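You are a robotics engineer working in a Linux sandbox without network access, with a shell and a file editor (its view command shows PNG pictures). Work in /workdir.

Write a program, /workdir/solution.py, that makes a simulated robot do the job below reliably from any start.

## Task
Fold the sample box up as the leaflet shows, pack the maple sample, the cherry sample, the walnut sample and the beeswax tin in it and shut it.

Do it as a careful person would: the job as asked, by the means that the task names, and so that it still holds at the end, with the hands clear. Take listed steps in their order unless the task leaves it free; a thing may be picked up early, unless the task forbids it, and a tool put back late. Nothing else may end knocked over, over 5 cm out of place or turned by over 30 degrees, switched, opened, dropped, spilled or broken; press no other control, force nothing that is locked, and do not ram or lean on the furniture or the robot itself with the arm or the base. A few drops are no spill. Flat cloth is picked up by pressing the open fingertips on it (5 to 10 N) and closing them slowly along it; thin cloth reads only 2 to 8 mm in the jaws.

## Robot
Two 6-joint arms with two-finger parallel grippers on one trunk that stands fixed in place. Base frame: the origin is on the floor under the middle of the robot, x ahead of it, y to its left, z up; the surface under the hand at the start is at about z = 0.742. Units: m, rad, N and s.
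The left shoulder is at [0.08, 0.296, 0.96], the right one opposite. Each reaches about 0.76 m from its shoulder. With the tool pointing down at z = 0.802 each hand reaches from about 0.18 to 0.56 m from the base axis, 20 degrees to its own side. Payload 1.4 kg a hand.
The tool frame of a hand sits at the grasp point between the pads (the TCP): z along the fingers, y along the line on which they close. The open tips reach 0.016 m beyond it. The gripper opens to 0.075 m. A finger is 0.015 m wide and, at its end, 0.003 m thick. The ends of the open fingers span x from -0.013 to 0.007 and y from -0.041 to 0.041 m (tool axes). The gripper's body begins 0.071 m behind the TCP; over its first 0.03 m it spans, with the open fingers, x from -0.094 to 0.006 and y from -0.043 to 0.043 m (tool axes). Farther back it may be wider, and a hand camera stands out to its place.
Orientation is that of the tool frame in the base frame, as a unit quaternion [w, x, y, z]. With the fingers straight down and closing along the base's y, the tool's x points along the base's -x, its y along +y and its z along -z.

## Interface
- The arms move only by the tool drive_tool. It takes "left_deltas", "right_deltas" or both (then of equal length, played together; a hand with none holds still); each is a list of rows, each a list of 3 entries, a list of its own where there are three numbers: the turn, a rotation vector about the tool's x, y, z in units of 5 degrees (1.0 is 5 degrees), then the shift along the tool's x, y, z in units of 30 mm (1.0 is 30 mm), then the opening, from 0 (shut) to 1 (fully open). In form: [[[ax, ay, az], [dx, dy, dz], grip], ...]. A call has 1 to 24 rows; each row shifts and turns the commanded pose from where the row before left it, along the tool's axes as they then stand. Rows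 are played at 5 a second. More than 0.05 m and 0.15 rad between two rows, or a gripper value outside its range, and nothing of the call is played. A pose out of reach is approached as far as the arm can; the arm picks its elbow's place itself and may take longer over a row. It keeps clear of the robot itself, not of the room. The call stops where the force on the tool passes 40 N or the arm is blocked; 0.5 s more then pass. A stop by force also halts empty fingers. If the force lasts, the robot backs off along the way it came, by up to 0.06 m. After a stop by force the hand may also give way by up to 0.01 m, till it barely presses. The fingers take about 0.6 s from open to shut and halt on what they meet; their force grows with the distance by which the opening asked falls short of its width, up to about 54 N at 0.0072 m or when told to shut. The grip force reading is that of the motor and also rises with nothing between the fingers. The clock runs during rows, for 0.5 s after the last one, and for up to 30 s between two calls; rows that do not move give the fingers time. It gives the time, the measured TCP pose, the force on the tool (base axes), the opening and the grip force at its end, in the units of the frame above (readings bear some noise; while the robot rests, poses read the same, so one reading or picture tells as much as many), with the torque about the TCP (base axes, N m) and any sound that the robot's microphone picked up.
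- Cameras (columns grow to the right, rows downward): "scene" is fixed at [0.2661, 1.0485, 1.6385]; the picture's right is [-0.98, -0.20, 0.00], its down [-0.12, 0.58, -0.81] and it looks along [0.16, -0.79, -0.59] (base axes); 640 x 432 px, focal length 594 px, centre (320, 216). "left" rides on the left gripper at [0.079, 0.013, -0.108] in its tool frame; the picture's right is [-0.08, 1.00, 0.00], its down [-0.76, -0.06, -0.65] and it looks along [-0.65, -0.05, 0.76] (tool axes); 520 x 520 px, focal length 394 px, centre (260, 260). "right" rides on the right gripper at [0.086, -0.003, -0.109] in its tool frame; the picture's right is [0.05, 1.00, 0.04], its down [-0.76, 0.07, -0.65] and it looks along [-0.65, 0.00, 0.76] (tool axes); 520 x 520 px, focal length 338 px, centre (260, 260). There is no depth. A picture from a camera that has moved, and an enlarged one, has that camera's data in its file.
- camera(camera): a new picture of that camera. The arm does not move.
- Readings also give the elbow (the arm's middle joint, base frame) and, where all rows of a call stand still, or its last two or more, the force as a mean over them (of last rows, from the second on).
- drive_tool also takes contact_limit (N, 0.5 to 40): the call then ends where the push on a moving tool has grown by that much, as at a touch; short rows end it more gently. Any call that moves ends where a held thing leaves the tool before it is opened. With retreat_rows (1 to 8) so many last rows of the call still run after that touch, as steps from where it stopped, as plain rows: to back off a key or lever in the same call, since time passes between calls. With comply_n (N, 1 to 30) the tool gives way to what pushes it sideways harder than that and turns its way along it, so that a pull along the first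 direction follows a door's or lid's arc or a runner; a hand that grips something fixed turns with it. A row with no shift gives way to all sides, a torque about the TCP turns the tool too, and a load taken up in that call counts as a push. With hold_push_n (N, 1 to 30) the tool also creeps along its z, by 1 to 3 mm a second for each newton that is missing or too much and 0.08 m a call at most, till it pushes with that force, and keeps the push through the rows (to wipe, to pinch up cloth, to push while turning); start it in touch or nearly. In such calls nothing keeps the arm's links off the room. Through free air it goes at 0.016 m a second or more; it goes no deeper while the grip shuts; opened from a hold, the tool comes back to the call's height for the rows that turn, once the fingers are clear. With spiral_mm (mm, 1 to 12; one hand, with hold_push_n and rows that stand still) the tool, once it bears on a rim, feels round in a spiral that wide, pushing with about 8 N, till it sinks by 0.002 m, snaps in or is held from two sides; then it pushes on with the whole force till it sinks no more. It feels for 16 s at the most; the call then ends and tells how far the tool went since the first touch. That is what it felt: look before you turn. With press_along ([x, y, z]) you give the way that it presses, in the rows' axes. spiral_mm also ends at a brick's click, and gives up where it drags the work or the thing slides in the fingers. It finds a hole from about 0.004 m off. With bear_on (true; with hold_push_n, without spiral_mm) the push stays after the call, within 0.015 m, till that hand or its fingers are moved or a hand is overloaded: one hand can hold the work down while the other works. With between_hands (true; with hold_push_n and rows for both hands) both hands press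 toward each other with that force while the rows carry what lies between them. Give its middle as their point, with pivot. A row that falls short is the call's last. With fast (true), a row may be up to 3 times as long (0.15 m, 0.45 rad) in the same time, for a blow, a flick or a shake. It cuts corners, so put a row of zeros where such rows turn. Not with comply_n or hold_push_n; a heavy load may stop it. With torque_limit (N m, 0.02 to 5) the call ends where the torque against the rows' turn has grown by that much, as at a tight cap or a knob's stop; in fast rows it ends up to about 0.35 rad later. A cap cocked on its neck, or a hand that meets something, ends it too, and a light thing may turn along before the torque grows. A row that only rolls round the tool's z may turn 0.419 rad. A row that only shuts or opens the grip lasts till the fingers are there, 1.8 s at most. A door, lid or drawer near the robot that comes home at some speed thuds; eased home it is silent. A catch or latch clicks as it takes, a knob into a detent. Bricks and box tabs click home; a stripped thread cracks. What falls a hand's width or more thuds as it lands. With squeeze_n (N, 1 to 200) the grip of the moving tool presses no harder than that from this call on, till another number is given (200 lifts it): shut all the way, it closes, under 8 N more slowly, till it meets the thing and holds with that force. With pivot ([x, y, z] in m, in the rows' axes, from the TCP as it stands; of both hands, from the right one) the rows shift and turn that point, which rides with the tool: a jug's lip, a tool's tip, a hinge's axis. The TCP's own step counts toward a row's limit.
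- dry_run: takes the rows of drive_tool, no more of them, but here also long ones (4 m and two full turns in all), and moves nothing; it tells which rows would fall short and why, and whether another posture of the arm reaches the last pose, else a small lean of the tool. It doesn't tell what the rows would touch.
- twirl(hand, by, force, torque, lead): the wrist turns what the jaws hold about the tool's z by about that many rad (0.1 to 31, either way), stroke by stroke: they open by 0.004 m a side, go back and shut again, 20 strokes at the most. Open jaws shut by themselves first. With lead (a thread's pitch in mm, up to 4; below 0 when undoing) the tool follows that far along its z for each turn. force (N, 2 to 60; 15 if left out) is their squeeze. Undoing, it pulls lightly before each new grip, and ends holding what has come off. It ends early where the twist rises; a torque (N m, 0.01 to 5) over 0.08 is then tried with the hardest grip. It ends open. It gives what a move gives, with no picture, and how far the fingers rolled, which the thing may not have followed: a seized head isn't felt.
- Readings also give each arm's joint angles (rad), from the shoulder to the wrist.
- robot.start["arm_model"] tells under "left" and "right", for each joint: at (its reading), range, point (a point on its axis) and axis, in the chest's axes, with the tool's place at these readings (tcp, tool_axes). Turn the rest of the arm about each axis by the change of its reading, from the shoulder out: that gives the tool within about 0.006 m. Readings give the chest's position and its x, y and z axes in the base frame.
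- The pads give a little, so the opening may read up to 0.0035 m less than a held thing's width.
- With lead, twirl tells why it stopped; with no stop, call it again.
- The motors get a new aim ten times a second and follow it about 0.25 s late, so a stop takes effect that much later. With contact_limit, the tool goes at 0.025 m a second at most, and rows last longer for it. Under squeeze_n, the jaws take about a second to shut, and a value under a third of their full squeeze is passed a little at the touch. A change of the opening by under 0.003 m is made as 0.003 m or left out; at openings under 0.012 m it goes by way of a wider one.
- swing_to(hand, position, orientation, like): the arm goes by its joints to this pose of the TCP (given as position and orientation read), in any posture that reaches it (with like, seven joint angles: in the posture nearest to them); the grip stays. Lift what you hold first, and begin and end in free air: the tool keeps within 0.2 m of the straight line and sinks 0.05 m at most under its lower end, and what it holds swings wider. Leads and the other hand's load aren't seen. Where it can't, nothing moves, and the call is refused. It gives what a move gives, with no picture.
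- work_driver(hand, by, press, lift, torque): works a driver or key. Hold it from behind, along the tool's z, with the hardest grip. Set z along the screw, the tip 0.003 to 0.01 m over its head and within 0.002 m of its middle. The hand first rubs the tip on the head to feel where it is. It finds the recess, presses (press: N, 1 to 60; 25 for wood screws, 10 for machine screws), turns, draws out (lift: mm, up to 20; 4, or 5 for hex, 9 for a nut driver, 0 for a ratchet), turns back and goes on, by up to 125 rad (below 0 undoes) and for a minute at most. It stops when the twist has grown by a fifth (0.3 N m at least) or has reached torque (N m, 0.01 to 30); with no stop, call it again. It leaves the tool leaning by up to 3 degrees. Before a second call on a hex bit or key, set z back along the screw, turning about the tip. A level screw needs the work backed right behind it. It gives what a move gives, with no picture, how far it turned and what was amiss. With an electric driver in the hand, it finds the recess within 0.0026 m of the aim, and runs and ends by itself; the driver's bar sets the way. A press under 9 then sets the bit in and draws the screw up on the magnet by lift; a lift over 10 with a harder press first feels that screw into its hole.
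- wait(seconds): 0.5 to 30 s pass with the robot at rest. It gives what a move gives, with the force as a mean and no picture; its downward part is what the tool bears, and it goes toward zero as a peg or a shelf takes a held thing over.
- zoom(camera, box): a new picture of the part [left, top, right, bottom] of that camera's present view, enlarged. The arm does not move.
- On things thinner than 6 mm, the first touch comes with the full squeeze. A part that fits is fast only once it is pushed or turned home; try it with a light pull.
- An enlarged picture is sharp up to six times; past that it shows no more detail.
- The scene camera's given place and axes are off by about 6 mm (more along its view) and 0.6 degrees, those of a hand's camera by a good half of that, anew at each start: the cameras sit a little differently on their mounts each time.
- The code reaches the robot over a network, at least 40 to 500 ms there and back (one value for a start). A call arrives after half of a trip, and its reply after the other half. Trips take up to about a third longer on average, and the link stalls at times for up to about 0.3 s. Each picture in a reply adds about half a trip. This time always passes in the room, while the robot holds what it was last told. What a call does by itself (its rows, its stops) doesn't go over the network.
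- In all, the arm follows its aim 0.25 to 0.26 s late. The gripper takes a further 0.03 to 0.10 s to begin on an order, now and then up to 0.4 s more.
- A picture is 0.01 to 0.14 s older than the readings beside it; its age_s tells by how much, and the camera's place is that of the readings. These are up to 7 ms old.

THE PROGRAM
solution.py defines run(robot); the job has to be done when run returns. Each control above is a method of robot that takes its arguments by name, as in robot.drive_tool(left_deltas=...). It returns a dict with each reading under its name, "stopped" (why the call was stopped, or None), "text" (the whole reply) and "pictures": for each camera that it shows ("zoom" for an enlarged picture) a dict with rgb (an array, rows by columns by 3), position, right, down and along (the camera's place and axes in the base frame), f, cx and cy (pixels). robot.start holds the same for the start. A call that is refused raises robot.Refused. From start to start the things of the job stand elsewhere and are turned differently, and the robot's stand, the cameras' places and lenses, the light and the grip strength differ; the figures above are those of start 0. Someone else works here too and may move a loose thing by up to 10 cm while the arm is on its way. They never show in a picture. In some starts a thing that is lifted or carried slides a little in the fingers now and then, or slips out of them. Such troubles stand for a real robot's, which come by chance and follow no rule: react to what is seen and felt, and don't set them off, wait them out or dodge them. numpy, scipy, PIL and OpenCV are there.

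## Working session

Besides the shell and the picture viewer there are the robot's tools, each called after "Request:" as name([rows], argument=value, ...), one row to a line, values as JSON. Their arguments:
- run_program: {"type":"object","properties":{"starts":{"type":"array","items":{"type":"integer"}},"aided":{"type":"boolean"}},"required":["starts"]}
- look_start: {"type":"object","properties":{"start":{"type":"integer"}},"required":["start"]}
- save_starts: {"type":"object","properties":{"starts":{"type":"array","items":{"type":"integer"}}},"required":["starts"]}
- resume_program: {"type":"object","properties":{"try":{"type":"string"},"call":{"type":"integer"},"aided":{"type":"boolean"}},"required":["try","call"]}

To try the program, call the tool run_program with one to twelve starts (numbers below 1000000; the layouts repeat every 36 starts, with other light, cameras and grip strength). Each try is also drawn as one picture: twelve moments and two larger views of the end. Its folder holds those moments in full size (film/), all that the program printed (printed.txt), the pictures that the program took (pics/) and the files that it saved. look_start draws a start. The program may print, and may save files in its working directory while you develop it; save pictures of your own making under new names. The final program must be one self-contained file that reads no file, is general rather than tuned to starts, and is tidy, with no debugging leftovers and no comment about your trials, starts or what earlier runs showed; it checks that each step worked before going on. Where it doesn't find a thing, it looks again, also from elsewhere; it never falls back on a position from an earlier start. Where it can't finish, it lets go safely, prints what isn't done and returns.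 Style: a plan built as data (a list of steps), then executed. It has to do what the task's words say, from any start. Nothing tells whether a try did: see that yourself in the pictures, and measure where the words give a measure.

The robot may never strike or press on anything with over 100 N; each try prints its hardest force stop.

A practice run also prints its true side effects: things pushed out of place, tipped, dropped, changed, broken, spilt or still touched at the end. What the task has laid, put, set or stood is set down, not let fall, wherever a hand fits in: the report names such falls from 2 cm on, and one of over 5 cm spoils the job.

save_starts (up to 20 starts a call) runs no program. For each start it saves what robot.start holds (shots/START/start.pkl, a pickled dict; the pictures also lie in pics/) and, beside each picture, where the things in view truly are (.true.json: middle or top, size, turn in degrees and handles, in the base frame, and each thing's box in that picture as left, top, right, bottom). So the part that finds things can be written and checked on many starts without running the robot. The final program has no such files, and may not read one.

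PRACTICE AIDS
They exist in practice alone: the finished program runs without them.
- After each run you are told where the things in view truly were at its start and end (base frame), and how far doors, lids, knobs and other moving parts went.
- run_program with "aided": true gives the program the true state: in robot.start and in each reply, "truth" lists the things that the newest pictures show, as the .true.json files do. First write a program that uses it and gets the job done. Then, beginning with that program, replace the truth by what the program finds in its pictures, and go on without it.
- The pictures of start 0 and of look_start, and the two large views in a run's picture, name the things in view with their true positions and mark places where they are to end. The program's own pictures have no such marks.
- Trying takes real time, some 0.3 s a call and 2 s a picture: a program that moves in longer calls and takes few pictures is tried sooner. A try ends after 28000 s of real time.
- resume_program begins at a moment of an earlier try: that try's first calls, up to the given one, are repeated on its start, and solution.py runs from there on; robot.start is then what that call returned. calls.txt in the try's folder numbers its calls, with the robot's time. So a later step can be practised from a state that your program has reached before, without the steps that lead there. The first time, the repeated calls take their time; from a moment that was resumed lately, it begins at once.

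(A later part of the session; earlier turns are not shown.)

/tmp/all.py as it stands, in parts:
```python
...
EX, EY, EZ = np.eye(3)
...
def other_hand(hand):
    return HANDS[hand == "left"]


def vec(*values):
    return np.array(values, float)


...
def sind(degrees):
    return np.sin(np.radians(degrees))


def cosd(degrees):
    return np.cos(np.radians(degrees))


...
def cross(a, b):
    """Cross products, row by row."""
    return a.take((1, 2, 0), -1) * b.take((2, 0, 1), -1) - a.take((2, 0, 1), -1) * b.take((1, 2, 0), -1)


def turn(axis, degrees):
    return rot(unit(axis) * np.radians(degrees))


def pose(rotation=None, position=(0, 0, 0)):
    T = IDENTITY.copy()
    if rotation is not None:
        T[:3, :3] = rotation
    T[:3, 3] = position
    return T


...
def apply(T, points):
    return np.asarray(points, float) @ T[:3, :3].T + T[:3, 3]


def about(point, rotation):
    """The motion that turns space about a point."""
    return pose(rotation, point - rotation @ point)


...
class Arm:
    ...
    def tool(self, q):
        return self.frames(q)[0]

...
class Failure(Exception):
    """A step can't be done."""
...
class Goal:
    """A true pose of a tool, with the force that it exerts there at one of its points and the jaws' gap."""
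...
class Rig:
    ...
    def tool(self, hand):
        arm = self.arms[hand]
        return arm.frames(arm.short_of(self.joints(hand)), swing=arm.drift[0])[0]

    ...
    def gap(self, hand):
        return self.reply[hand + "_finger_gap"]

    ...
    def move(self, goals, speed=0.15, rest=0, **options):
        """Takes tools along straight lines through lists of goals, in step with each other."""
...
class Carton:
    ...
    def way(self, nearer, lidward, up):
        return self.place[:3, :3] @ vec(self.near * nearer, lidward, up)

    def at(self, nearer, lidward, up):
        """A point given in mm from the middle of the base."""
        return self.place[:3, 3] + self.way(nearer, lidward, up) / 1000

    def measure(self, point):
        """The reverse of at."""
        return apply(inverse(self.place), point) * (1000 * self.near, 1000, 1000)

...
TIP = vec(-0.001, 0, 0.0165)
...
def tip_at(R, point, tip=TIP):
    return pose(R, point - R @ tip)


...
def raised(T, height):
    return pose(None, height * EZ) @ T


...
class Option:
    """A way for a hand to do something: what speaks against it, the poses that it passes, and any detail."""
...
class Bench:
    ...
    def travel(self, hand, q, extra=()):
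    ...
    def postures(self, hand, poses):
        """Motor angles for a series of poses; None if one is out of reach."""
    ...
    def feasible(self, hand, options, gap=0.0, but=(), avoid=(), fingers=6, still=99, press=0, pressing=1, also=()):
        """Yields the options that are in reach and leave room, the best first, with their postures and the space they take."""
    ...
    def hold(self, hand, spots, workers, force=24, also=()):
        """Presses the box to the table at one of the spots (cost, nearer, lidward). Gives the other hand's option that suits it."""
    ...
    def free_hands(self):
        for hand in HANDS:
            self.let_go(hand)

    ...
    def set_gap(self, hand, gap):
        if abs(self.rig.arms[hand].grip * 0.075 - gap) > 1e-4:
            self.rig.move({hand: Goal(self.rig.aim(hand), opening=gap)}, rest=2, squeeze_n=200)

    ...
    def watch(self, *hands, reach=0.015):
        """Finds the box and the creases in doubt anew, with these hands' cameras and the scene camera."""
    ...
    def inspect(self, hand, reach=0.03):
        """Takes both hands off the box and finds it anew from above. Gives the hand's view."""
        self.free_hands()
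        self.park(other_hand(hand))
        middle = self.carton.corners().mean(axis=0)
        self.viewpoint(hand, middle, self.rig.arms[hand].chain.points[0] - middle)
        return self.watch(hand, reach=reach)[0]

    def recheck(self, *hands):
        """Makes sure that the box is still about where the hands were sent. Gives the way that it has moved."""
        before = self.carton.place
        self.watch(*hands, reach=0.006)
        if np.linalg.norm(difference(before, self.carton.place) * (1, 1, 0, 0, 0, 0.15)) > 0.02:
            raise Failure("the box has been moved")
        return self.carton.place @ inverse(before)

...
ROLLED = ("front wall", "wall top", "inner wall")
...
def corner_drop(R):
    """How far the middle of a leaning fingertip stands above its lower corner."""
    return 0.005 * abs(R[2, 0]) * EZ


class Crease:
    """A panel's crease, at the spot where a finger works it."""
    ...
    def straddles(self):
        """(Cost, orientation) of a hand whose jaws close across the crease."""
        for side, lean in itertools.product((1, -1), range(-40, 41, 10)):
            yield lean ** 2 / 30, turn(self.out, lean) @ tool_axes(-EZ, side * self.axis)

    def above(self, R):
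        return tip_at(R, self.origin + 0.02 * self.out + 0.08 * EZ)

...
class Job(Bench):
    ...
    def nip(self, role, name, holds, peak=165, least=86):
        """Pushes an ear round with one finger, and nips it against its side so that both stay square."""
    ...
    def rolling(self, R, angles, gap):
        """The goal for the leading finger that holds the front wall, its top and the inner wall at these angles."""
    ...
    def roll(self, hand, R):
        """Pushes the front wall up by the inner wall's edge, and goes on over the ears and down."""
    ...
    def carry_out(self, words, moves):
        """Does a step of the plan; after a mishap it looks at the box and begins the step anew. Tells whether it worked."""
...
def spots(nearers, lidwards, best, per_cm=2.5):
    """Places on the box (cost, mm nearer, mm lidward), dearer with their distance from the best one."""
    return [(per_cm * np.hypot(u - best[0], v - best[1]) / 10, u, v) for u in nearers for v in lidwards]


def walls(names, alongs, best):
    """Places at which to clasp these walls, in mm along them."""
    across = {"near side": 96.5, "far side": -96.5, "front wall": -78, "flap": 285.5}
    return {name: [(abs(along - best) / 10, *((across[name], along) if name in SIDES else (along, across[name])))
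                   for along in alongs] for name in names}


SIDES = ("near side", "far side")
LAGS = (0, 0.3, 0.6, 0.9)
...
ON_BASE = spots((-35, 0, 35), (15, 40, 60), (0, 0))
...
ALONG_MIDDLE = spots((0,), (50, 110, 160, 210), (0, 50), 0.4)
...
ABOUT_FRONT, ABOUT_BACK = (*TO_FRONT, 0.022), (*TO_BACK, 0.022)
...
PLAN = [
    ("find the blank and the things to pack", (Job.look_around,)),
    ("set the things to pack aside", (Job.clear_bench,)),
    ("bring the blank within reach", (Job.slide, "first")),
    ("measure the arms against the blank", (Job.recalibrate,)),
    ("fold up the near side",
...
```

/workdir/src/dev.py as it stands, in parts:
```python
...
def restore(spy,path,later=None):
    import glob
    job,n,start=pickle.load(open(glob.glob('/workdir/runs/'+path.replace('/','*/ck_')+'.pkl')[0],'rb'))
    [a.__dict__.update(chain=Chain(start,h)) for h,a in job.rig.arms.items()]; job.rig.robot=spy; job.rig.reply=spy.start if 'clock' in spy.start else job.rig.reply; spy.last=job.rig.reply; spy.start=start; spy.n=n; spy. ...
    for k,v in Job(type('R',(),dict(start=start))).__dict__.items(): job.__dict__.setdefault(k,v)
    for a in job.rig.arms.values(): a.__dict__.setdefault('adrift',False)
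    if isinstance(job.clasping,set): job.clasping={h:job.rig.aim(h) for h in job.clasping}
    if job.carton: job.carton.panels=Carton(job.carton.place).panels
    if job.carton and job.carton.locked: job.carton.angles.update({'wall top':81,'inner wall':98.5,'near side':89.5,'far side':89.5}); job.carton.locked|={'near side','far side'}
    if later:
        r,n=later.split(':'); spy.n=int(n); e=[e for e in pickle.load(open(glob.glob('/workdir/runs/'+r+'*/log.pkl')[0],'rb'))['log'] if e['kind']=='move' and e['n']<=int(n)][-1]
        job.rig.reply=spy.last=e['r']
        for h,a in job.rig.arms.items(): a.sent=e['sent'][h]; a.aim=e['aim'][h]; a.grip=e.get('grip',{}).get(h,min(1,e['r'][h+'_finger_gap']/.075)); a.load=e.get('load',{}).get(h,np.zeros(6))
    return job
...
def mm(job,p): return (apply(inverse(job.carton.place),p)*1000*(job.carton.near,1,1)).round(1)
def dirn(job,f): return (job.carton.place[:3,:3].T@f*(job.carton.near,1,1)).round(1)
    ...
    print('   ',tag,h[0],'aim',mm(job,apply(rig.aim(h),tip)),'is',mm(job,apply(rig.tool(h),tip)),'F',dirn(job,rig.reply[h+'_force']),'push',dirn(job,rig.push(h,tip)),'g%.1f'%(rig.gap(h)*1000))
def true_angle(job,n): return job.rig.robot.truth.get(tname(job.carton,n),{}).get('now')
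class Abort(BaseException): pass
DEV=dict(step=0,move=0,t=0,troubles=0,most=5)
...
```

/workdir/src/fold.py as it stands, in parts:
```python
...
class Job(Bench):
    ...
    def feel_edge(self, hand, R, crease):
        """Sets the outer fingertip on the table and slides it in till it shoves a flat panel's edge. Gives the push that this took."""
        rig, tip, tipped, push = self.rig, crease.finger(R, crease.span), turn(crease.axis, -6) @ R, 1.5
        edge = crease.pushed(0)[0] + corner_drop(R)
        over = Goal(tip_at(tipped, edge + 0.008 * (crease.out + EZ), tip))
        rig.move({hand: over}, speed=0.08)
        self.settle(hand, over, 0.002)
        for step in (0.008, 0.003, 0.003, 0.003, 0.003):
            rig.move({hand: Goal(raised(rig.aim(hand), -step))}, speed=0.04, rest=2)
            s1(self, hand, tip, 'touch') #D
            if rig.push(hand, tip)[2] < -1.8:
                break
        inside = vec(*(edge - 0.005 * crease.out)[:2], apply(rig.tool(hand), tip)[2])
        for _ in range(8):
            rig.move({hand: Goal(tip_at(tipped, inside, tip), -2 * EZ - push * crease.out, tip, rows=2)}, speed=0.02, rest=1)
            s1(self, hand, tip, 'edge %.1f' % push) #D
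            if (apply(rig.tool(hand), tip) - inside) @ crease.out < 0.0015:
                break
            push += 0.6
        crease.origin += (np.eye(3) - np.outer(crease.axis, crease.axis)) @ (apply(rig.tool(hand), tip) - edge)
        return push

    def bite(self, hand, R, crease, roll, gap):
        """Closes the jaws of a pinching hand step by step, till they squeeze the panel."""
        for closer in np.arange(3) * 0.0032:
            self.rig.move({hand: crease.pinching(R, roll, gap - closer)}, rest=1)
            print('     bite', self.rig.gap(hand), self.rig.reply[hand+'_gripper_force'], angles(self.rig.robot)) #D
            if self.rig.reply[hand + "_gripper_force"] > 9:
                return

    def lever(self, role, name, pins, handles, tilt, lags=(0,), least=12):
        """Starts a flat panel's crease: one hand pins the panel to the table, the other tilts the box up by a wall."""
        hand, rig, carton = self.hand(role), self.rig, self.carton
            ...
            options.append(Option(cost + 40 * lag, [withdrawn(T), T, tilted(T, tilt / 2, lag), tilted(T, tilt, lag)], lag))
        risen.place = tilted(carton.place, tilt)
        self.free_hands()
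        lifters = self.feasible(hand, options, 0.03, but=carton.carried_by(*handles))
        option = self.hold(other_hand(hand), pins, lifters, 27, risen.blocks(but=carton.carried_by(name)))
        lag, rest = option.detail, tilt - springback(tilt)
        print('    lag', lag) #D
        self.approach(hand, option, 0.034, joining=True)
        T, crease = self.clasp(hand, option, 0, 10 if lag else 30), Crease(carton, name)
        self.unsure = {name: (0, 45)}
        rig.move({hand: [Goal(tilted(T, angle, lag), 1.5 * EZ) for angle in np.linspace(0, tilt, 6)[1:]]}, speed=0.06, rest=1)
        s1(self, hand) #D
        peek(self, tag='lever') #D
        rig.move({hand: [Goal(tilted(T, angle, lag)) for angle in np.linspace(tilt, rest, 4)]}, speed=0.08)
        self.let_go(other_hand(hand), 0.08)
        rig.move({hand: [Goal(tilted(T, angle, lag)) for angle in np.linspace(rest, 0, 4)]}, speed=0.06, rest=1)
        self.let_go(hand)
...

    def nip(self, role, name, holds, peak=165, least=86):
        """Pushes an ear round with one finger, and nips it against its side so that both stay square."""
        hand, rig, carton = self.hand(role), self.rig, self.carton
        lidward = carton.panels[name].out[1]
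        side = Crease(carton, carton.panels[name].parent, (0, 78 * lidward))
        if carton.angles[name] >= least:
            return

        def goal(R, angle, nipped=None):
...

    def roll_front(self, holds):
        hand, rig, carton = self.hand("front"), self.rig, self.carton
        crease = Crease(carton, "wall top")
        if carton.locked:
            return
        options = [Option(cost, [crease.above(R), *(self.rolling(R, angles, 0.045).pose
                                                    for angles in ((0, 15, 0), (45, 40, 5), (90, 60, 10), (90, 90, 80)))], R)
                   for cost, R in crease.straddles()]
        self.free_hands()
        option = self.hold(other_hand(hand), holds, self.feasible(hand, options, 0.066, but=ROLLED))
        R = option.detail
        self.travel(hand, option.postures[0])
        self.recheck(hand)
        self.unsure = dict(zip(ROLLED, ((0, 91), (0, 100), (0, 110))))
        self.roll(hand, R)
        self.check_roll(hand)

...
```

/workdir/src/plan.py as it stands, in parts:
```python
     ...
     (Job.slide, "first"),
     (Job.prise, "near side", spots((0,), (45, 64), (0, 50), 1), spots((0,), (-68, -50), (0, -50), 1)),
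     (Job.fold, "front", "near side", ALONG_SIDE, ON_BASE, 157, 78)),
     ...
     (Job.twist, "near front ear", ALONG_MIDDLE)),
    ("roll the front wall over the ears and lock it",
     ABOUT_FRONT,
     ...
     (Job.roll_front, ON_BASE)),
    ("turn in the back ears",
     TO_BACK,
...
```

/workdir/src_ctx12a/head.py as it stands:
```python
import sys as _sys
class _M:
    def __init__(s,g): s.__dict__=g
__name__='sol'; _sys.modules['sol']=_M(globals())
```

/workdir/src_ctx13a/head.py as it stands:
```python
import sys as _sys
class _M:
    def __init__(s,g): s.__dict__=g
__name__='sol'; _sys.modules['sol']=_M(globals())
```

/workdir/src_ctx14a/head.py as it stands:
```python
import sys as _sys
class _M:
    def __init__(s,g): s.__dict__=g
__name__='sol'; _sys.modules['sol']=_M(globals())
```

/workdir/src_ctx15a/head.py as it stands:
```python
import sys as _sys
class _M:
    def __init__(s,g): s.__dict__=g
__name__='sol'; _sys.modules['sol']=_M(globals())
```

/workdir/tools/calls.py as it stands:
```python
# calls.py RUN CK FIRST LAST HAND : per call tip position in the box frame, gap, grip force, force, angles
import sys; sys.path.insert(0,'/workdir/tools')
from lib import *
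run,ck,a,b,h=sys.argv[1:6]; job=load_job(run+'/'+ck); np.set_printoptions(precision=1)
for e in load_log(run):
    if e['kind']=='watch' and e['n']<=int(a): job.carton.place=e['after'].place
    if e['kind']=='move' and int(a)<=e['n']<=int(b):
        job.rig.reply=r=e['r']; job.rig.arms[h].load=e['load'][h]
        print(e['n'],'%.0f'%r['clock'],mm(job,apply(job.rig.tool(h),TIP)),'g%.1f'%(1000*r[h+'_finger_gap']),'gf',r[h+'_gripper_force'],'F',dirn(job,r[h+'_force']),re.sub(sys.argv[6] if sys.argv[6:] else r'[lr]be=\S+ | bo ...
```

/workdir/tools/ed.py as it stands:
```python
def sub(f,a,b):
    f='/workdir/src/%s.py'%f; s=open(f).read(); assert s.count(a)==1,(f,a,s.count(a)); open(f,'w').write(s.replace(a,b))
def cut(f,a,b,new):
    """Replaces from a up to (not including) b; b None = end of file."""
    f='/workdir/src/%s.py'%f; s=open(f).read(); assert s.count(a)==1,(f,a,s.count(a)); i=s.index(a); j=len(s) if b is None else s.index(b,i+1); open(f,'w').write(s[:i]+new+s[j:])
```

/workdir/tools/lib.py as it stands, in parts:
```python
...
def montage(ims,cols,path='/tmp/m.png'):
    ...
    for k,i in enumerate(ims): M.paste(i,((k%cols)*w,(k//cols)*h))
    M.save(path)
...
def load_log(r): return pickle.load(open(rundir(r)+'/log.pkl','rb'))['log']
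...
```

View /tmp/m.png

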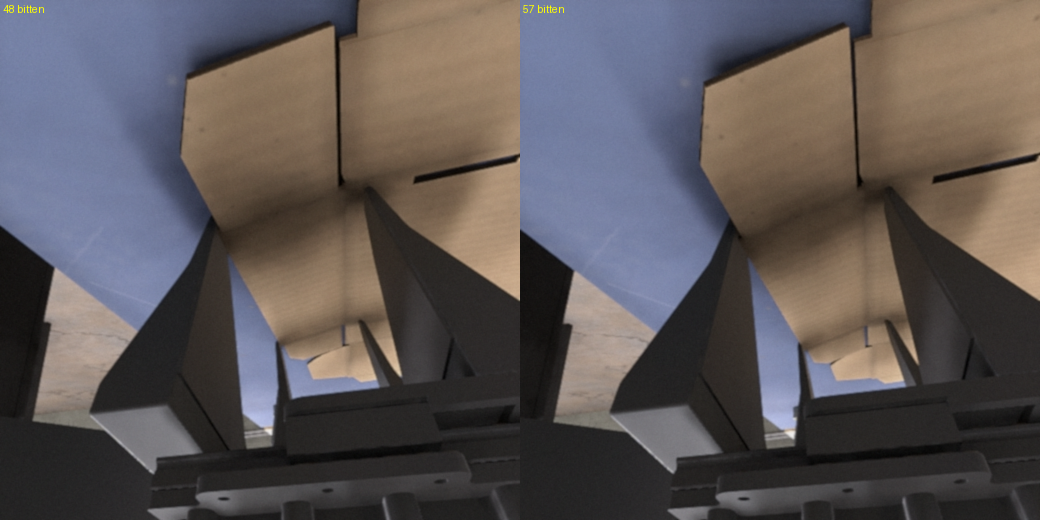

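```bash
cd /workdir && for s in 120_40 120_45 120_46 119_39 119_43 119_55 119_38 120_41; do ./seg $s 4.1 5.0 150 | grep -A1 "^ peak 0" | tr '\n' ' '; echo; done; python3 tools/calls.py 120_start41 m3.0 155 167 left; python3 tools/calls.py 120_start41 m3.0 194 206 left; echo; grep -n "bitten" runs/119_start55/printed.txt; ls runs/120_start41/*.pkl; ./seg 120_41 0.0 4.1 200 | tail -22
```

```text
 peak 0.0566 0.6 rs=42.1 tilt 0  l aim [ 55.6 -68. 5.8] is [ 51.7 -70.2 4.7] F [ 5.6 0.2 21.3] push [ -3.6 0.8 -22.6] g56.6 
 peak 0.0563 0.2 rs=51.6 tilt 0  l aim [ 80.8 -68. 5.9] is [ 76.1 -67.5 5.5] F [ 7.6 -0.7 23.3] push [ -3.4 0.3 -22.9] g56.3 
 peak 0.057 0.0 ls=53 tilt 0  r aim [ 79.5 -68. 4.9] is [ 74.3 -68.2 4.5] F [11. -2.6 25.1] push [ -3.3 0.5 -22.8] g57.0 
 peak 0.0564 0.1 ls=51.1 tilt 0  r aim [ 83.4 -68. 5.8] is [ 79.6 -67.7 5.3] F [ 3.8 1.5 23.2] push [ -3.3 0.2 -22.6] g56.4 
 peak 0.0588 0.0 rs=52.5 tilt 0  l aim [ 80.9 -68. 5.2] is [ 74.4 -68.7 5.1] F [ 7.7 -1. 23. ] push [ -3.4 0.5 -23.3] g58.8 
 peak 0.0564 0.0 rs=50.6 tilt 0  l aim [ 71.7 -68. 5.1] is [ 69.1 -69.8 3. ] F [ 6.2 0.2 22.9] push [ -3.6 0.4 -21.9] g56.4 
 peak 0.053 0.0 rs=48.9 tilt 0  l aim [ 62. -68. 6.] is [ 58.4 -67.5 4.9] F [ 8. -1. 23.6] push [ -3.4 0.2 -22.5] g53.0 
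 peak 0.0514 0.0 rs=8.6 tilt 0  l aim [ 85.2 -68. 6.5] is [ 63.6 -68. 4.5] F [ 6. -1.3 23. ] push [ -2.1 1.4 -23.1] g51.4 
155 293 [116.6 -62.7  79. ] g70.2 gf 0.1 F [ 1.8 -0.9  1.5]  
156 294 [116.6 -62.7  79. ] g70.2 gf 0.0 F [ 1.1 -0.7 -0.2]  
157 296 [116.6 -62.7  79. ] g70.2 gf 0.1 F [ 1.  -0.1  0.8]  
158 298 [116.6 -62.8  79. ] g70.2 gf 0.2 F [ 1.7 -1.   0.2] rs=9.4 
159 301 [109.  -71.6   2.3] g70.2 gf 0.6 F [-2.5  1.3 21.9] rs=9.3 
160 302 [104.6 -69.7   3.1] g63.7 gf 2.5 F [ 3.9  0.1 25.2] rs=9.2 
161 303 [105.2 -69.6   3.2] g61.2 gf 2.2 F [ 4.6 -0.6 23.9] rs=9.2 
162 305 [107.7 -69.8   3.4] g56.3 gf 3.5 F [ 5.9 -0.4 25.4] rs=9.5 
164 306 [107.6 -69.7   3.6] g56.3 gf 3.0 F [ 7.2 -0.2 25.1] rs=10.5 
165 310 [107.6 -69.8   3.7] g56.3 gf 3.6 F [ 7.6  0.5 25.3] rs=10.5 
166 312 [ 91.  -66.6  10.8] g52.8 gf 0.0 F [-4.3  1.3  0.2] rs=3.4 
167 314 [ 90.5 -67.3  10.5] g52.8 gf 0.0 F [-0.  -0.3  0. ] rs=3.4 
194 357 [115.9 -66.   80.5] g69.8 gf 0.1 F [ 0.7 -0.1  0.7] rs=3.4 
195 358 [115.9 -66.   80.5] g69.8 gf 0.2 F [ 0.2 -1.2  0.2] rs=3.5 
196 360 [115.9 -66.   80.5] g69.8 gf 0.0 F [ 0.7 -1.3 -0.2] rs=12.7 
197 364 [113.8 -71.2   2.2] g69.8 gf 0.0 F [-1.3  0.  24.3] rs=12.6 
198 365 [109.8 -69.4   3.1] g63.5 gf 3.8 F [ 4.   0.1 23.4] rs=12.6 
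199 366 [110.9 -69.5   3.2] g61.1 gf 3.8 F [ 5.2  0.4 25.2] rs=12.8 
200 368 [113.3 -69.4   3.3] g56.2 gf 2.7 F [ 5.2  1.5 25.9] rs=13 
202 369 [113.1 -69.2   3.9] g56.3 gf 3.3 F [ 8.6  0.2 24. ] rs=14.4 
203 372 [113.1 -69.3   4. ] g56.3 gf 3.2 F [ 7.7  0.  26.1] rs=14.4 
204 377 [ 86.2 -68.5  16.9] g51.4 gf 0.0 F [ 6.  -1.3 23. ] rs=8.6 
205 379 [102.5 -68.6   7. ] g71.3 gf 0.0 F [-2.5 -0.6 22.2] rs=8.2 
206 382 [112.4 -68.6  88. ] g71.5 gf 0.0 F [ 0.4 -0.1 -1.7] rs=8 

71:  [173] bitten: rs=9.3 box [0.461, 0.068, 0.733] -179.0 tilt 0
runs/120_start41/ck_m0.0.pkl
runs/120_start41/ck_m1.0.pkl
runs/120_start41/ck_m2.0.pkl
runs/120_start41/ck_m3.0.pkl
runs/120_start41/ck_t4.1.pkl
runs/120_start41/ck_t4.3.pkl
runs/120_start41/log.pkl
STEP 2 bring the blank within reach
MOVE 2.0 slide first call 95
 station miss [-30. 126.4] [-18.1]
 left cost 2 room 1.00 at (65 -105 2) lean 0 z (0 0) q (41 50 77 56 87 7) q3>77 
 right cost 2 room 1.00 at (65 200 2) lean 0 z (0 0) q (6 44 87 47 91 -11) q3>87 
 lags [array([-7.9, 3. , -0. ]), array([-1.7, -5.8, -0. ])]
 lags [array([-7.4, 2.8, -0. ]), array([-0.9, -6. , -0. ])]
 lags [array([-6.4, 2. , -0. ]), array([-1. , -5.9, -0. ])]
 left cost 14 room 1.00 at (48 -20 156) lean 0 z (0 0) q (31 40 65 78 87 -7) q3>65 
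 [109] watch fit 453/473 moved [ -1. -10.] 0.9 err [5. 0. 1.] tilt 0
 station miss [ 0.3 10. ] [-0.9]
 DONE (38 s) tilt 0
STEP 3 measure the arms against the blank
MOVE 3.0 recalibrate call 109
s [ 0. 1. -2.] [ 0.1 -0.2 0. ]; candidates 140
l [1. 0. 1.] [-0.1 -0. 0.1]; l [1. 0. 0.] [-0.1 -0. 0.1]; l [1. 0. 0.] [0. 0.2 0.2]; l [ 0. -1. 1.] [-0.1 0.1 0. ]; l [-1. 1. 0.] [0. 0.1 0.2]; l [-0. 1. 1.] [ 0.1 -0. 0.1]; l [ 0. -1. 0.] [-0.2 0.4 -
r [-2. 1. -1.] [-0. 0. 0.1]; r [-0. -0. 0.] [ 0. -0. -0.]; r [-2. 2. 0.] [ 0.1 -0.2 0. ]; r [ 0. -1. -1.] [-0.2 0.5 -0.1]; r [1. 1. 0.] [-0.2 0.4 0.1]; r [1. 0. 2.] [ 0.1 -0.1 0. ]; r [-0. -1. -0.] [ 
 DONE (49 s) tilt 0
STEP 4 fold up the near side
MOVE 4.0 slide first call 142
 station miss [ 1.8 11.6] [-0.9]
MOVE 4.1 prise near side call 142
```

```bash
cd /workdir && cat > /tmp/a.py <<'E'
import sys; sys.path.insert(0,'/workdir/tools')
from lib import *
ims=[]
for r in '120_start40 120_start45 120_start46 119_start39 119_start43 119_start55 119_start38 120_start41'.split():
    e=[e for e in load_log(r) if e['kind']=='pic' and e['tag']=='bitten'][0]
    im=Image.fromarray(e['pic']['rgb']).crop((60,110,480,320)); ImageDraw.Draw(im).text((3,3),r,fill='yellow'); ims.append(im)
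montage(ims,3)
E
python3 /tmp/a.py
```

```text
(no output)
```

View /tmp/m.png

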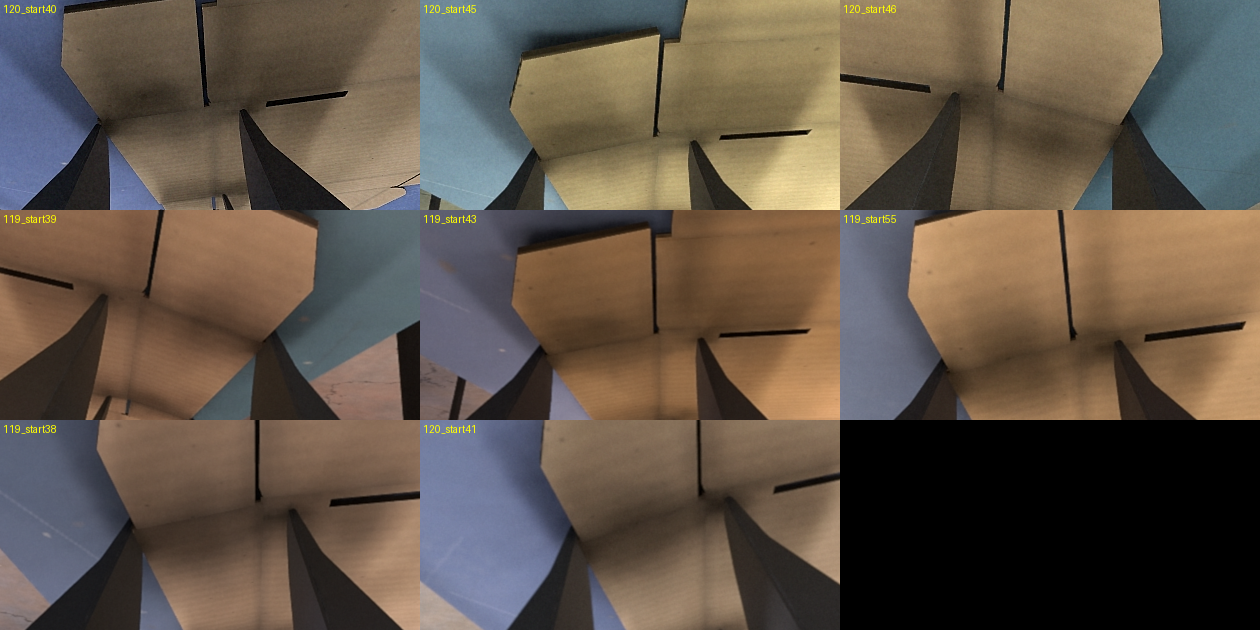

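```bash
cd /workdir && ./seg 119_43 8.1 9.0 150 | grep "MOVE\|nip:\|DONE" | sed -E 's/(fw|iw|wt|[lr]s|[lr]fe)=[-0-9.]+ //g'; cat > /tmp/e.py <<'E'
exec(open('/workdir/tools/ed.py').read())
cut('fold','    def roll_front',None,'''    def straddling(self, R, lidward, up, push=0.0, press=0.0, gap=0.066):
        """The goal for the inner finger of a hand whose jaws close across the front wall."""
        carton = self.carton
        tip = TIP + np.sign(R[:, 1] @ carton.way(0, 1, 0)) * gap / 2 * EY
        return Goal(tip_at(R, carton.at(0, lidward, up) + corner_drop(R), tip), carton.way(0, push, -press), tip, gap)

    def roll_front(self, holds):
        """Folds the front wall up, rolls it over the ears and locks its tabs in their slots."""
        hand, carton, crease = self.hand("front"), self.carton, Crease(self.carton, "wall top")
        braced = ("near side", "far side", "near front ear", "far front ear")
        if carton.locked:
            return
        options = [Option(cost, [crease.above(R), *(self.rolling(R, angles, 0.045).pose
                                                    for angles in ((0, 15, 0), (45, 40, 5), (90, 60, 10), (90, 90, 80)))], R)
                   for cost, R in crease.straddles()]
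        self.free_hands()
        option = self.hold(other_hand(hand), holds, self.feasible(hand, options, 0.066, but=ROLLED))
        R, start = option.detail, vec(*(carton.angles[name] for name in ROLLED))
        self.travel(hand, option.postures[0])
        self.recheck(hand)
        self.unsure = dict(zip(ROLLED, ((10, 91), (10, 95), (5, 105))))
        if start[0] < 80:
            (self.gather if start.sum() > 125 else self.curl)(hand, R, start)
            self.clinch(hand, R)
        carton.angles.update(zip((*ROLLED, *braced), (89.5, 84, 95.5, *[89.5] * 4)))
        if not self.seat_tabs(hand, R):
            self.inspect(hand)
            if carton.angles["front wall"] < 82:
                carton.angles.update({"wall top": 50, "inner wall": 60})
                raise Failure("the front wall doesn't stay rolled")
        carton.angles.update(zip((*ROLLED, *braced), (89.5, 84, 95.5, *[89.5] * 4)))
        carton.locked, self.unsure = {*ROLLED, *braced}, {}
        self.watch(hand)

    def curl(self, hand, R, start):
        """Pushes the front wall up by the inner wall's edge, and bends that over the ears."""
        rig, (wall, top, inner) = self.rig, start
        first = pose(None, self.carton.way(0, -0.007, 0)) @ self.rolling(R, start, 0.012).pose
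        rig.move({hand: [Goal(raised(first, 0.03), opening=0.012), Goal(first)]}, speed=0.06)
        stages = [(*start, 0.012), (wall + 6, top + 12, inner + 6, 0.012), (max(35, wall + 10), max(40, top + 12), inner + 11, 0.03),
                  (85, max(50, top + 22), inner + 11, 0.06)]
        rig.move({hand: [self.rolling(R, values[:3], values[3]) for a, b in zip(stages, stages[1:]) for values in np.linspace(a, b, 5)[1:]]}, speed=0.025)
        s2(self, hand, 'up') #D
        for press in (8, 8, 12, 15):
            over = [self.straddling(R, *stage) for stage in ((-51, 64, 1.5, 3.5), (-48, 54, 1.5, 5), (-48, 42, 1.5, press))]
            rig.move({hand: over}, speed=0.025, rest=1)
            s2(self, hand, 'over') #D
            if self.carton.measure(apply(rig.tool(hand), over[-1].point) - corner_drop(R))[2] < 46:
                return
            rig.move({hand: self.straddling(R, -54, 72, 2, 2)}, speed=0.025)
        raise Failure("the inner wall doesn't go over the ears")

    def gather(self, hand, R, start):
        """Pushes a rolled front wall that has sprung back up again with the outer finger, and gets the inner one over the inner wall."""
        stages = [(-13 - 51 * cosd(angle), 51 * sind(angle) - 8, push, 0, 0.07)
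                  for angle, push in np.linspace((start[0], 1), (90, 3.5), 4)]
        beside = [(stages[0][0] - 8, up, 0, 0, 0.07) for up in (75, stages[0][1])]
        self.rig.move({hand: [self.straddling(R, *stage) for stage in (*beside, *stages, (-13, 45, 3.5, 0, 0.07), (-39, 45, 3.5, 0, 0.044))]}, speed=0.03)
        s2(self, hand, 'gathered') #D

    def clinch(self, hand, R):
        """Squeezes the inner wall home at its foot. Its tabs drag on the base; tilting the jaws eases them."""
        rig, axis = self.rig, np.cross(self.carton.way(0, 1, 0), EZ)
        rig.move({hand: [self.straddling(R, -46, 36, 0.5, 5, 0.042), self.straddling(R, -52, 26, 0, 3, 0.034)]}, speed=0.025)
        for _ in range(3):
            rig.move({hand: self.straddling(R, -52, 4, 0, 4, 0.034)}, speed=0.025, rest=1)
            s2(self, hand, 'down') #D
            T = self.straddling(R, -70, 6, gap=0.013).pose
            for tilt in (0, 9):
                rig.move({hand: Goal(about(apply(T, TIP), turn(axis, tilt)) @ T, opening=0, rows=5)}, rest=4, squeeze_n=200)
                s2(self, hand, 'shut %d' % tilt) #D
                if rig.gap(hand) < 0.0115:
                    return rig.move({hand: [Goal(T, rows=2), Goal(T, opening=0.035, rows=3), Goal(raised(T, 0.06))]}, speed=0.06)
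            rig.move({hand: Goal(T, rows=3)}, rest=2)
            s2(self, hand, 'shut again') #D
            if rig.gap(hand) < 0.0115:
                return rig.move({hand: [Goal(T, rows=2), Goal(T, opening=0.035, rows=3), Goal(raised(T, 0.06))]}, speed=0.06)
        raise Failure("the inner wall doesn't go home")

    def seat_tabs(self, hand, R):
        """Presses on the top of the rolled wall till both tabs have clicked into their slots. Tells whether they have."""
        self.set_gap(hand, 0)
        for spot in ((0, -75.5), (30, -79), (-30, -72.5), (0, -77)):
            T = tip_at(R, self.carton.at(*spot, 54))
            self.rig.move({hand: [Goal(raised(T, 0.012)), Goal(T), Goal(T, -27 * EZ, TIP), Goal(T, -27 * EZ, TIP, rows=2),
                                  Goal(T), Goal(raised(T, 0.05))]}, speed=0.06)
            s2(self, hand, 'pressed %d' % self.rig.clicks) #D
            if self.rig.clicks >= 2:
                return True
        return False
''')
sub('dev','def true_angle','''def s2(job,h,tag):
    rig=job.rig; print('    ',tag,mm(job,apply(rig.tool(h),TIP)),'g%.1f'%(rig.gap(h)*1000),'gf',rig.reply[h+'_gripper_force'],dirn(job,rig.push(h,TIP)),re.sub(r'[lr]be=\\S+ | box.*','',angles(rig.robot)))
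def true_angle''')
sub('dev',"{'wall top':81,'inner wall':98.5,","{'wall top':84,'inner wall':95.5,")
sub('fold','-2 * EZ - push * crease.out, tip, rows=2','-1.3 * EZ - push * crease.out, tip, rows=2')
sub('fold','''            if self.rig.reply[hand + "_gripper_force"] > 9:
                return
''','''            if self.rig.reply[hand + "_gripper_force"] > 9:
                return
        if self.rig.reply[hand + "_gripper_force"] < 6:
            raise Failure(f"the jaws get no hold of the {crease.name}")
''')
sub('fold','10 if lag else 30','13 if lag else 30')
sub('fold','def nip(self, role, name, holds, peak=165, least=86)','def nip(self, role, name, holds, peak=169, least=85)')
cut('plan','    ("roll the front wall over','    ("turn in the back ears','''    ("start the wall top's crease",
     ABOUT_FRONT,
     (Job.lever, "lid", "wall top", spots((-30, 0, 30), (-129,), (0, -129), 1), walls(SIDES, (0, 20, 40, 62), 20), 45, LAGS)),
    ("turn in the front ears",
     ABOUT_FRONT,
     (Job.nip, "front", "far front ear", ALONG_MIDDLE),
     (Job.nip, "front", "near front ear", ALONG_MIDDLE)),
    ("roll the front wall over the ears and lock it", ABOUT_FRONT, (Job.roll_front, ON_BASE)),
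''')
sub('plan','spots((0,), (-68, -50), (0, -50), 1))','spots((0,), (-61, -50), (0, -50), 1))')
E
python3 /tmp/e.py; cat > exp/r41.py <<'E'
def main(spy):
    job=restore(spy,'120_start41/m3.0'); DEV['most']=2; DEV.update(step=4,move=1); job.carry_out('prise',PLAN[4][1:3])
E
./mk r41
```

```text
MOVE 8.1 nip far back ear call 364
 [374] nip: lbe=168.8 rbe=-24.3 tilt 0
 DONE (40 s) lbe=91.1 rbe=-24.3 tilt 0
MOVE 8.2 nip near back ear call 377
 [390] nip: lbe=91.1 rbe=168.8 tilt 0
 DONE (53 s) rbe=91.7 tilt 0
MOVE 9.0 haul back call 393
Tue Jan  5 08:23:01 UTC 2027
```

Request:
resume_program(try="120_start41", call=142, aided=true)

```text
start 41: the program ran to its end; ended at 317 s after 27 calls; force stops 0; side effects: none; picture: runs/121_start41/film.png
truly, at the start (base frame, m): sample box middle [0.446, -0.059, 0.743], turned -162.0 degrees; maple sample middle [0.537, 0.29, 0.751], turned 162.0 degrees; sample box inside top [0.446, -0.06, 0.745], turned -162.0 degrees; cherry sample middle [0.323, 0.176, 0.751], turned 9.0 degrees; walnut sample middle [0.424, 0.234, 0.751], turned 70.0 degrees; beeswax tin middle [0.262, -0.392, 0.751], turned 32.0 degrees; sample box right side middle [0.33, -0.097, 0.743], turned to 0.0 degrees (shut 90.0, open 0.0); sample box inner wall middle [0.394, 0.097, 0.743], turned to -0.0 degrees (shut 90.0, open 0.0); sample box right back ear middle [0.364, -0.199, 0.743], turned to 0.0 degrees (shut 90.0, open 0.0); sample box wall top middle [0.403, 0.07, 0.743], turned to -0.0 degrees (shut 90.0, open 0.0); sample box right front ear middle [0.296, 0.005, 0.743], turned to -0.0 degrees (shut 90.0, open 0.0); sample box front wall middle [0.412, 0.043, 0.743], turned to -0.0 degrees (shut 90.0, open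 0.0); sample box back wall middle [0.48, -0.161, 0.743], turned to -0.0 degrees (shut 90.0, open 0.0); sample box right lid wing middle [0.407, -0.296, 0.743], turned to 0.0 degrees (shut 90.0, open 0.0); sample box left front ear middle [0.528, 0.082, 0.743], turned to -0.0 degrees (shut 90.0, open 0.0); sample box lid middle [0.512, -0.257, 0.743], turned to 0.0 degrees (shut 90.0, open 0.0)
truly, at the end (base frame, m): sample box middle [0.445, 0.061, 0.743], turned -178.0 degrees; maple sample middle [0.458, 0.347, 0.751], turned -180.0 degrees; sample box inside top [0.445, 0.059, 0.745], turned -178.0 degrees; cherry sample middle [0.323, 0.347, 0.751], turned 0.0 degrees; walnut sample middle [0.324, 0.415, 0.751], turned -180.0 degrees; beeswax tin middle [0.262, -0.392, 0.751], turned 32.0 degrees; sample box right back ear middle [0.328, -0.049, 0.753], turned to 0.0 degrees (shut 90.0, open 0.0); sample box right front ear middle [0.322, 0.165, 0.753], turned to 0.0 degrees (shut 90.0, open 0.0); sample box right side middle [0.325, 0.058, 0.754], turned to 23.2 degrees (shut 90.0, open 0.0); sample box front wall middle [0.442, 0.168, 0.743], turned to 0.0 degrees (shut 90.0, open 0.0); sample box back wall middle [0.448, -0.046, 0.743], turned to 0.0 degrees (shut 90.0, open 0.0); sample box wall top middle [0.442, 0.197, 0.743], turned to 0.1 degrees (shut 90.0, open 0.0); sample box right lid wing middle [0.34, -0.155, 0.743], turned to 0.1 degrees (shut 90.0, open 0.0); sample box inner wall middle [0.441, 0.225, 0.743], turned to -0.0 degrees (shut 90.0, open 0.0); sample box lid middle [0.451, -0.148, 0.743], turned to -0.0 degrees (shut 90.0, open 0.0); sample box left front ear middle [0.564, 0.172, 0.743], turned to 0.0 degrees (shut 90.0, open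 0.0)
truly, parts that move: sample box right side turns from 90 (shut) to 0 (open) degrees: 0 at the start, 0 to 52.3 on the way, 23.2 at the end; sample box inner wall turns from 90 (shut) to 0 (open) degrees: -0 at the start, -0 to -0 on the way, -0 at the end; sample box right back ear turns from 90 (shut) to 0 (open) degrees: 0 at the start, 0 to 0 on the way, 0 at the end; sample box wall top turns from 90 (shut) to 0 (open) degrees: -0 at the start, -0 to 0.1 on the way, 0.1 at the end; sample box right front ear turns from 90 (shut) to 0 (open) degrees: -0 at the start, -0 to -0 on the way, 0 at the end; sample box front wall turns from 90 (shut) to 0 (open) degrees: -0 at the start, -0 to -0 on the way, 0 at the end; sample box back wall turns from 90 (shut) to 0 (open) degrees: -0 at the start, -0 to -0 on the way, 0 at the end; sample box right lid wing turns from 90 (shut) to 0 (open) degrees: 0 at the start, 0 to 0.1 on the way, 0.1 at the end
HECKPOINT m4.2 call 169 clock 316.7
   DONE (51 s) rs=23.2 box [0.445, 0.061, 0.743] -178.0 tilt 0
```

```bash
cd /workdir; ./seg 121_41 4.1 5.0 170
```

```text
MOVE 4.1 slide first call 142
 station miss [ 1.8 11.6] [-0.9]
MOVE 4.2 prise near side call 142
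 work cost 31 room 1.00 at (116 -61 1) lean 30 z (-8 50) q (25 12 127 30 61 -63) q3>91 
 hold cost 31 room 1.00 at (116 64 1) lean 30 z (-8 -50) q (44 20 115 21 68 -44) q3>115 apart 35 total 62 
 [149] watch fit 591/625 moved [-0. 1.] -0.0 err [ 3. -1. 1.] tilt 0
 touch r aim [155.5 64. 1. ] is [155.7 63.4 1.8] F [0.6 0.9 2. ] push [-0.1 -0.1 -0.1] g63.4
 touch r aim [155.5 64. -2. ] is [155.5 63.5 1.6] F [1.2 2.5 4.7] push [-0.4 -1.5 -2.7] g63.4
 edge 1.5 r aim [142.5 64. 1.6] is [137.4 65. 2.4] F [1.8 1. 1.6] push [-1. -0.8 -2.2] g63.4
 pressed r aim [137.3 64. 1.6] is [140.2 65.7 0.7] F [ 1.3 -1.2 21.7] push [ 2.4 1.2 -19.7] g63.2
 tilt 0
 bite 0.0614 8.0 tilt 0
 bite 0.0581 9.9 tilt 0
 sprung 0.0577 7.9 rs=9.7 tilt 0
 pressed l aim [ 70.9 -61. 4.1] is [ 74.8 -64.9 1.1] F [ 1.4 -0.4 23.9] push [ 0.3 0.2 -22.6] g70.0
rs=9.6 tilt 0
 bite 0.0641 7.6 rs=9.5 tilt 0
 bite 0.0625 14.7 rs=9.5 tilt 0
 [161] bitten: rs=9.5 tilt 0
 alone 0.0624 13.6 rs=10.9 tilt 0
 peak 0.0558 0.1 rs=52.3 tilt 0
 l aim [ 77.4 -61. 6. ] is [ 72.4 -61.2 6.3] F [ 3.6 0.7 23.2] push [ -3.4 0.7 -22.7] g55.8
 [169] watch ns=22(23.2)[95/106] fit 528/571 moved [11. -1.] 0.3 err [ 3. -2. 1.] tilt 0
 DONE (51 s) rs=23.2 tilt 0
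 
```

```bash
cd /workdir
./seg 119_43 19.1 19.3 165 | sed -E 's/(fw|iw|wt|[lr]s|[lr][fb]e)=[-0-9.]+ //g; s/ F \[[^]]*\]//; s/ tilt 0//' | head -48
```

```text
MOVE 19.1 tuck_flap call 654
 work cost 0 room 1.00 at (0 283 19) lean 50 z (-0 -77) q (-23 52 83 68 45 -35) q3>83 
 hold cost 0 room 1.00 at (0 -76 55) lean 45 z (0 71) q (5 31 105 38 45 10) q3>95 apart 53 total 0 
 [661] watch flap=35(44.6)[52/126] fit 596/796 moved [ 1. -0.] 0.1 err [-6. -1. 3.]
 3.5 l aim [ 0. -85. 62.] is [ -0.7 -88.8 59.4] push [0. 3. 0.1] g0.0
 r aim [-0. 27.1 76.9] is [-0.2 25. 76.7] push [ 0.1 -1.5 -3. ] g70.6
 [668] lid: bw=90.5 lid=64.9 lf=59.6
 3.5 l aim [ 0. -70. 58.] is [ -0.7 -79. 51.8] push [0.1 4.6 1.1] g0.0
 r aim [-0. 27.1 76.9] is [-0.2 25.1 77.4] push [ 0. -2.4 -4. ] g70.6
 [670] lid: bw=90.5 lid=64.2 lf=79
 5.0 l aim [ 0. -70. 58.] is [ -0.4 -78.3 52.1] push [0.1 5.9 1.2] g0.0
 r aim [-0. 27.1 76.9] is [ 0.1 24.9 77.5] push [-0. -3.8 -4. ] g70.3
 [672] lid: bw=90.5 lid=64.2 lf=79.8
 6.5 l aim [ 0. -70. 58.] is [ -0.6 -78. 52. ] push [-0. 7.5 1.1] g0.0
 r aim [-0. 27.1 76.9] is [ 0.3 24.9 77.4] push [ 0. -5.3 -3.9] g70.3
 [674] lid: bw=90.5 lid=64.2 lf=80
 8.0 l aim [ 0. -70. 58.] is [ -0.5 -78. 52.1] push [-0. 9. 1.1] g0.0
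 r aim [-0. 27.1 76.9] is [ 0.1 24.5 77.8] push [ 0.1 -6.7 -3.9] g70.3
 [676] lid: bw=90.5 lid=64.2 lf=80.1
 9.5 l aim [ 0. -70. 58.] is [ -0.6 -77.9 52.2] push [-0. 10.4 1.1] g0.0
 r aim [-0. 27.1 76.9] is [ 0.3 24.4 77.4] push [-0.1 -8.3 -3.9] g70.3
 [678] lid: bw=90.5 lid=64.1 lf=80.2
 11.0 l aim [ 0. -70. 58.] is [ -0.5 -77.7 52.2] push [-0. 11.9 1.1] g0.0
 r aim [-0. 27.1 76.9] is [ 0.3 24.6 77.4] push [-0.1 -9.9 -3.9] g70.3
 [680] lid: bw=90.5 lid=64.2 lf=80.4
 12.5 l aim [ 0. -70. 58.] is [ -0.5 -77.6 52.2] push [-0.1 13.4 1. ] g0.0
 r aim [-0. 27.1 76.9] is [ 0.2 24.5 77.5] push [ -0. -11.3 -3.8] g70.3
 [682] lid: bw=90.5 lid=64.2 lf=80.5
 14.0 l aim [ 0. -70. 58.] is [ -2.1 -50.6 64.7] push [-0.5 10.4 -0.2] g0.0
 r aim [-0. 27.1 76.9] is [ 0.3 18.5 84.7] push [ -0.1 -12. -5. ] g69.9
 [684] lid: bw=90.5 lid=56.7 lf=123.3
 14.0 l aim [ 40. -69. 58.] is [ 1.2 -53.2 61.9] push [3.8 9.7 1.1] g0.0
 r aim [-0. 26.7 60.2] is [ 3.5 16.1 80.6] push [ -1.4 -14.7 -19.7] g71.0
 [686] lid: bw=87.5 lid=61.7 lf=123.1
Trouble at the step 'shut the lid': the flap doesn't go in.
 TROUBLE at call 686 tuck_flap>guide_flap bw=87.5 lid=61.7 lf=123.1
 left cost 26 room 1.00 at (60 -41 172) lean 20 z (-23 26) q (43 15 101 44 88 -2) q3>101 
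 [698] watch bw=46(87.6)[16/27] lid=95(92.6)[0/5] flap=79(87.2)[2/47] nwing=103(91.5)[8/19] fit 135/230 moved [-3. 21.] 2.7 err [ 1. -1. 3.]
 [698] watch bw=86(87.6)[44/49] lid=92(92.6)[55/58] flap=69(87.2)[16/16] fit 238/266 moved [-4. 23.] 2.9 err [0. 1. 3.]
MOVE 19.2 haul back call 698
 station miss [ -0.3 -31.3] [-4.2]
Trouble at the step 'shut the lid': the left hand has no room.
 TROUBLE at call 698 haul>choose bw=87.6 lid=92.6 lf=87.2 rlw=91.5
 left cost 19 room 1.00 at (28 -62 200) lean 0 z (0 0) q (36 33 68 79 90 -2) q3>68 
 [710] watch flap=69(87.2)[24/28] fit 236/281 moved [-3. -1.] 0.5 err [-3. 0. 3.]
MOVE 19.3 haul back call 710
```

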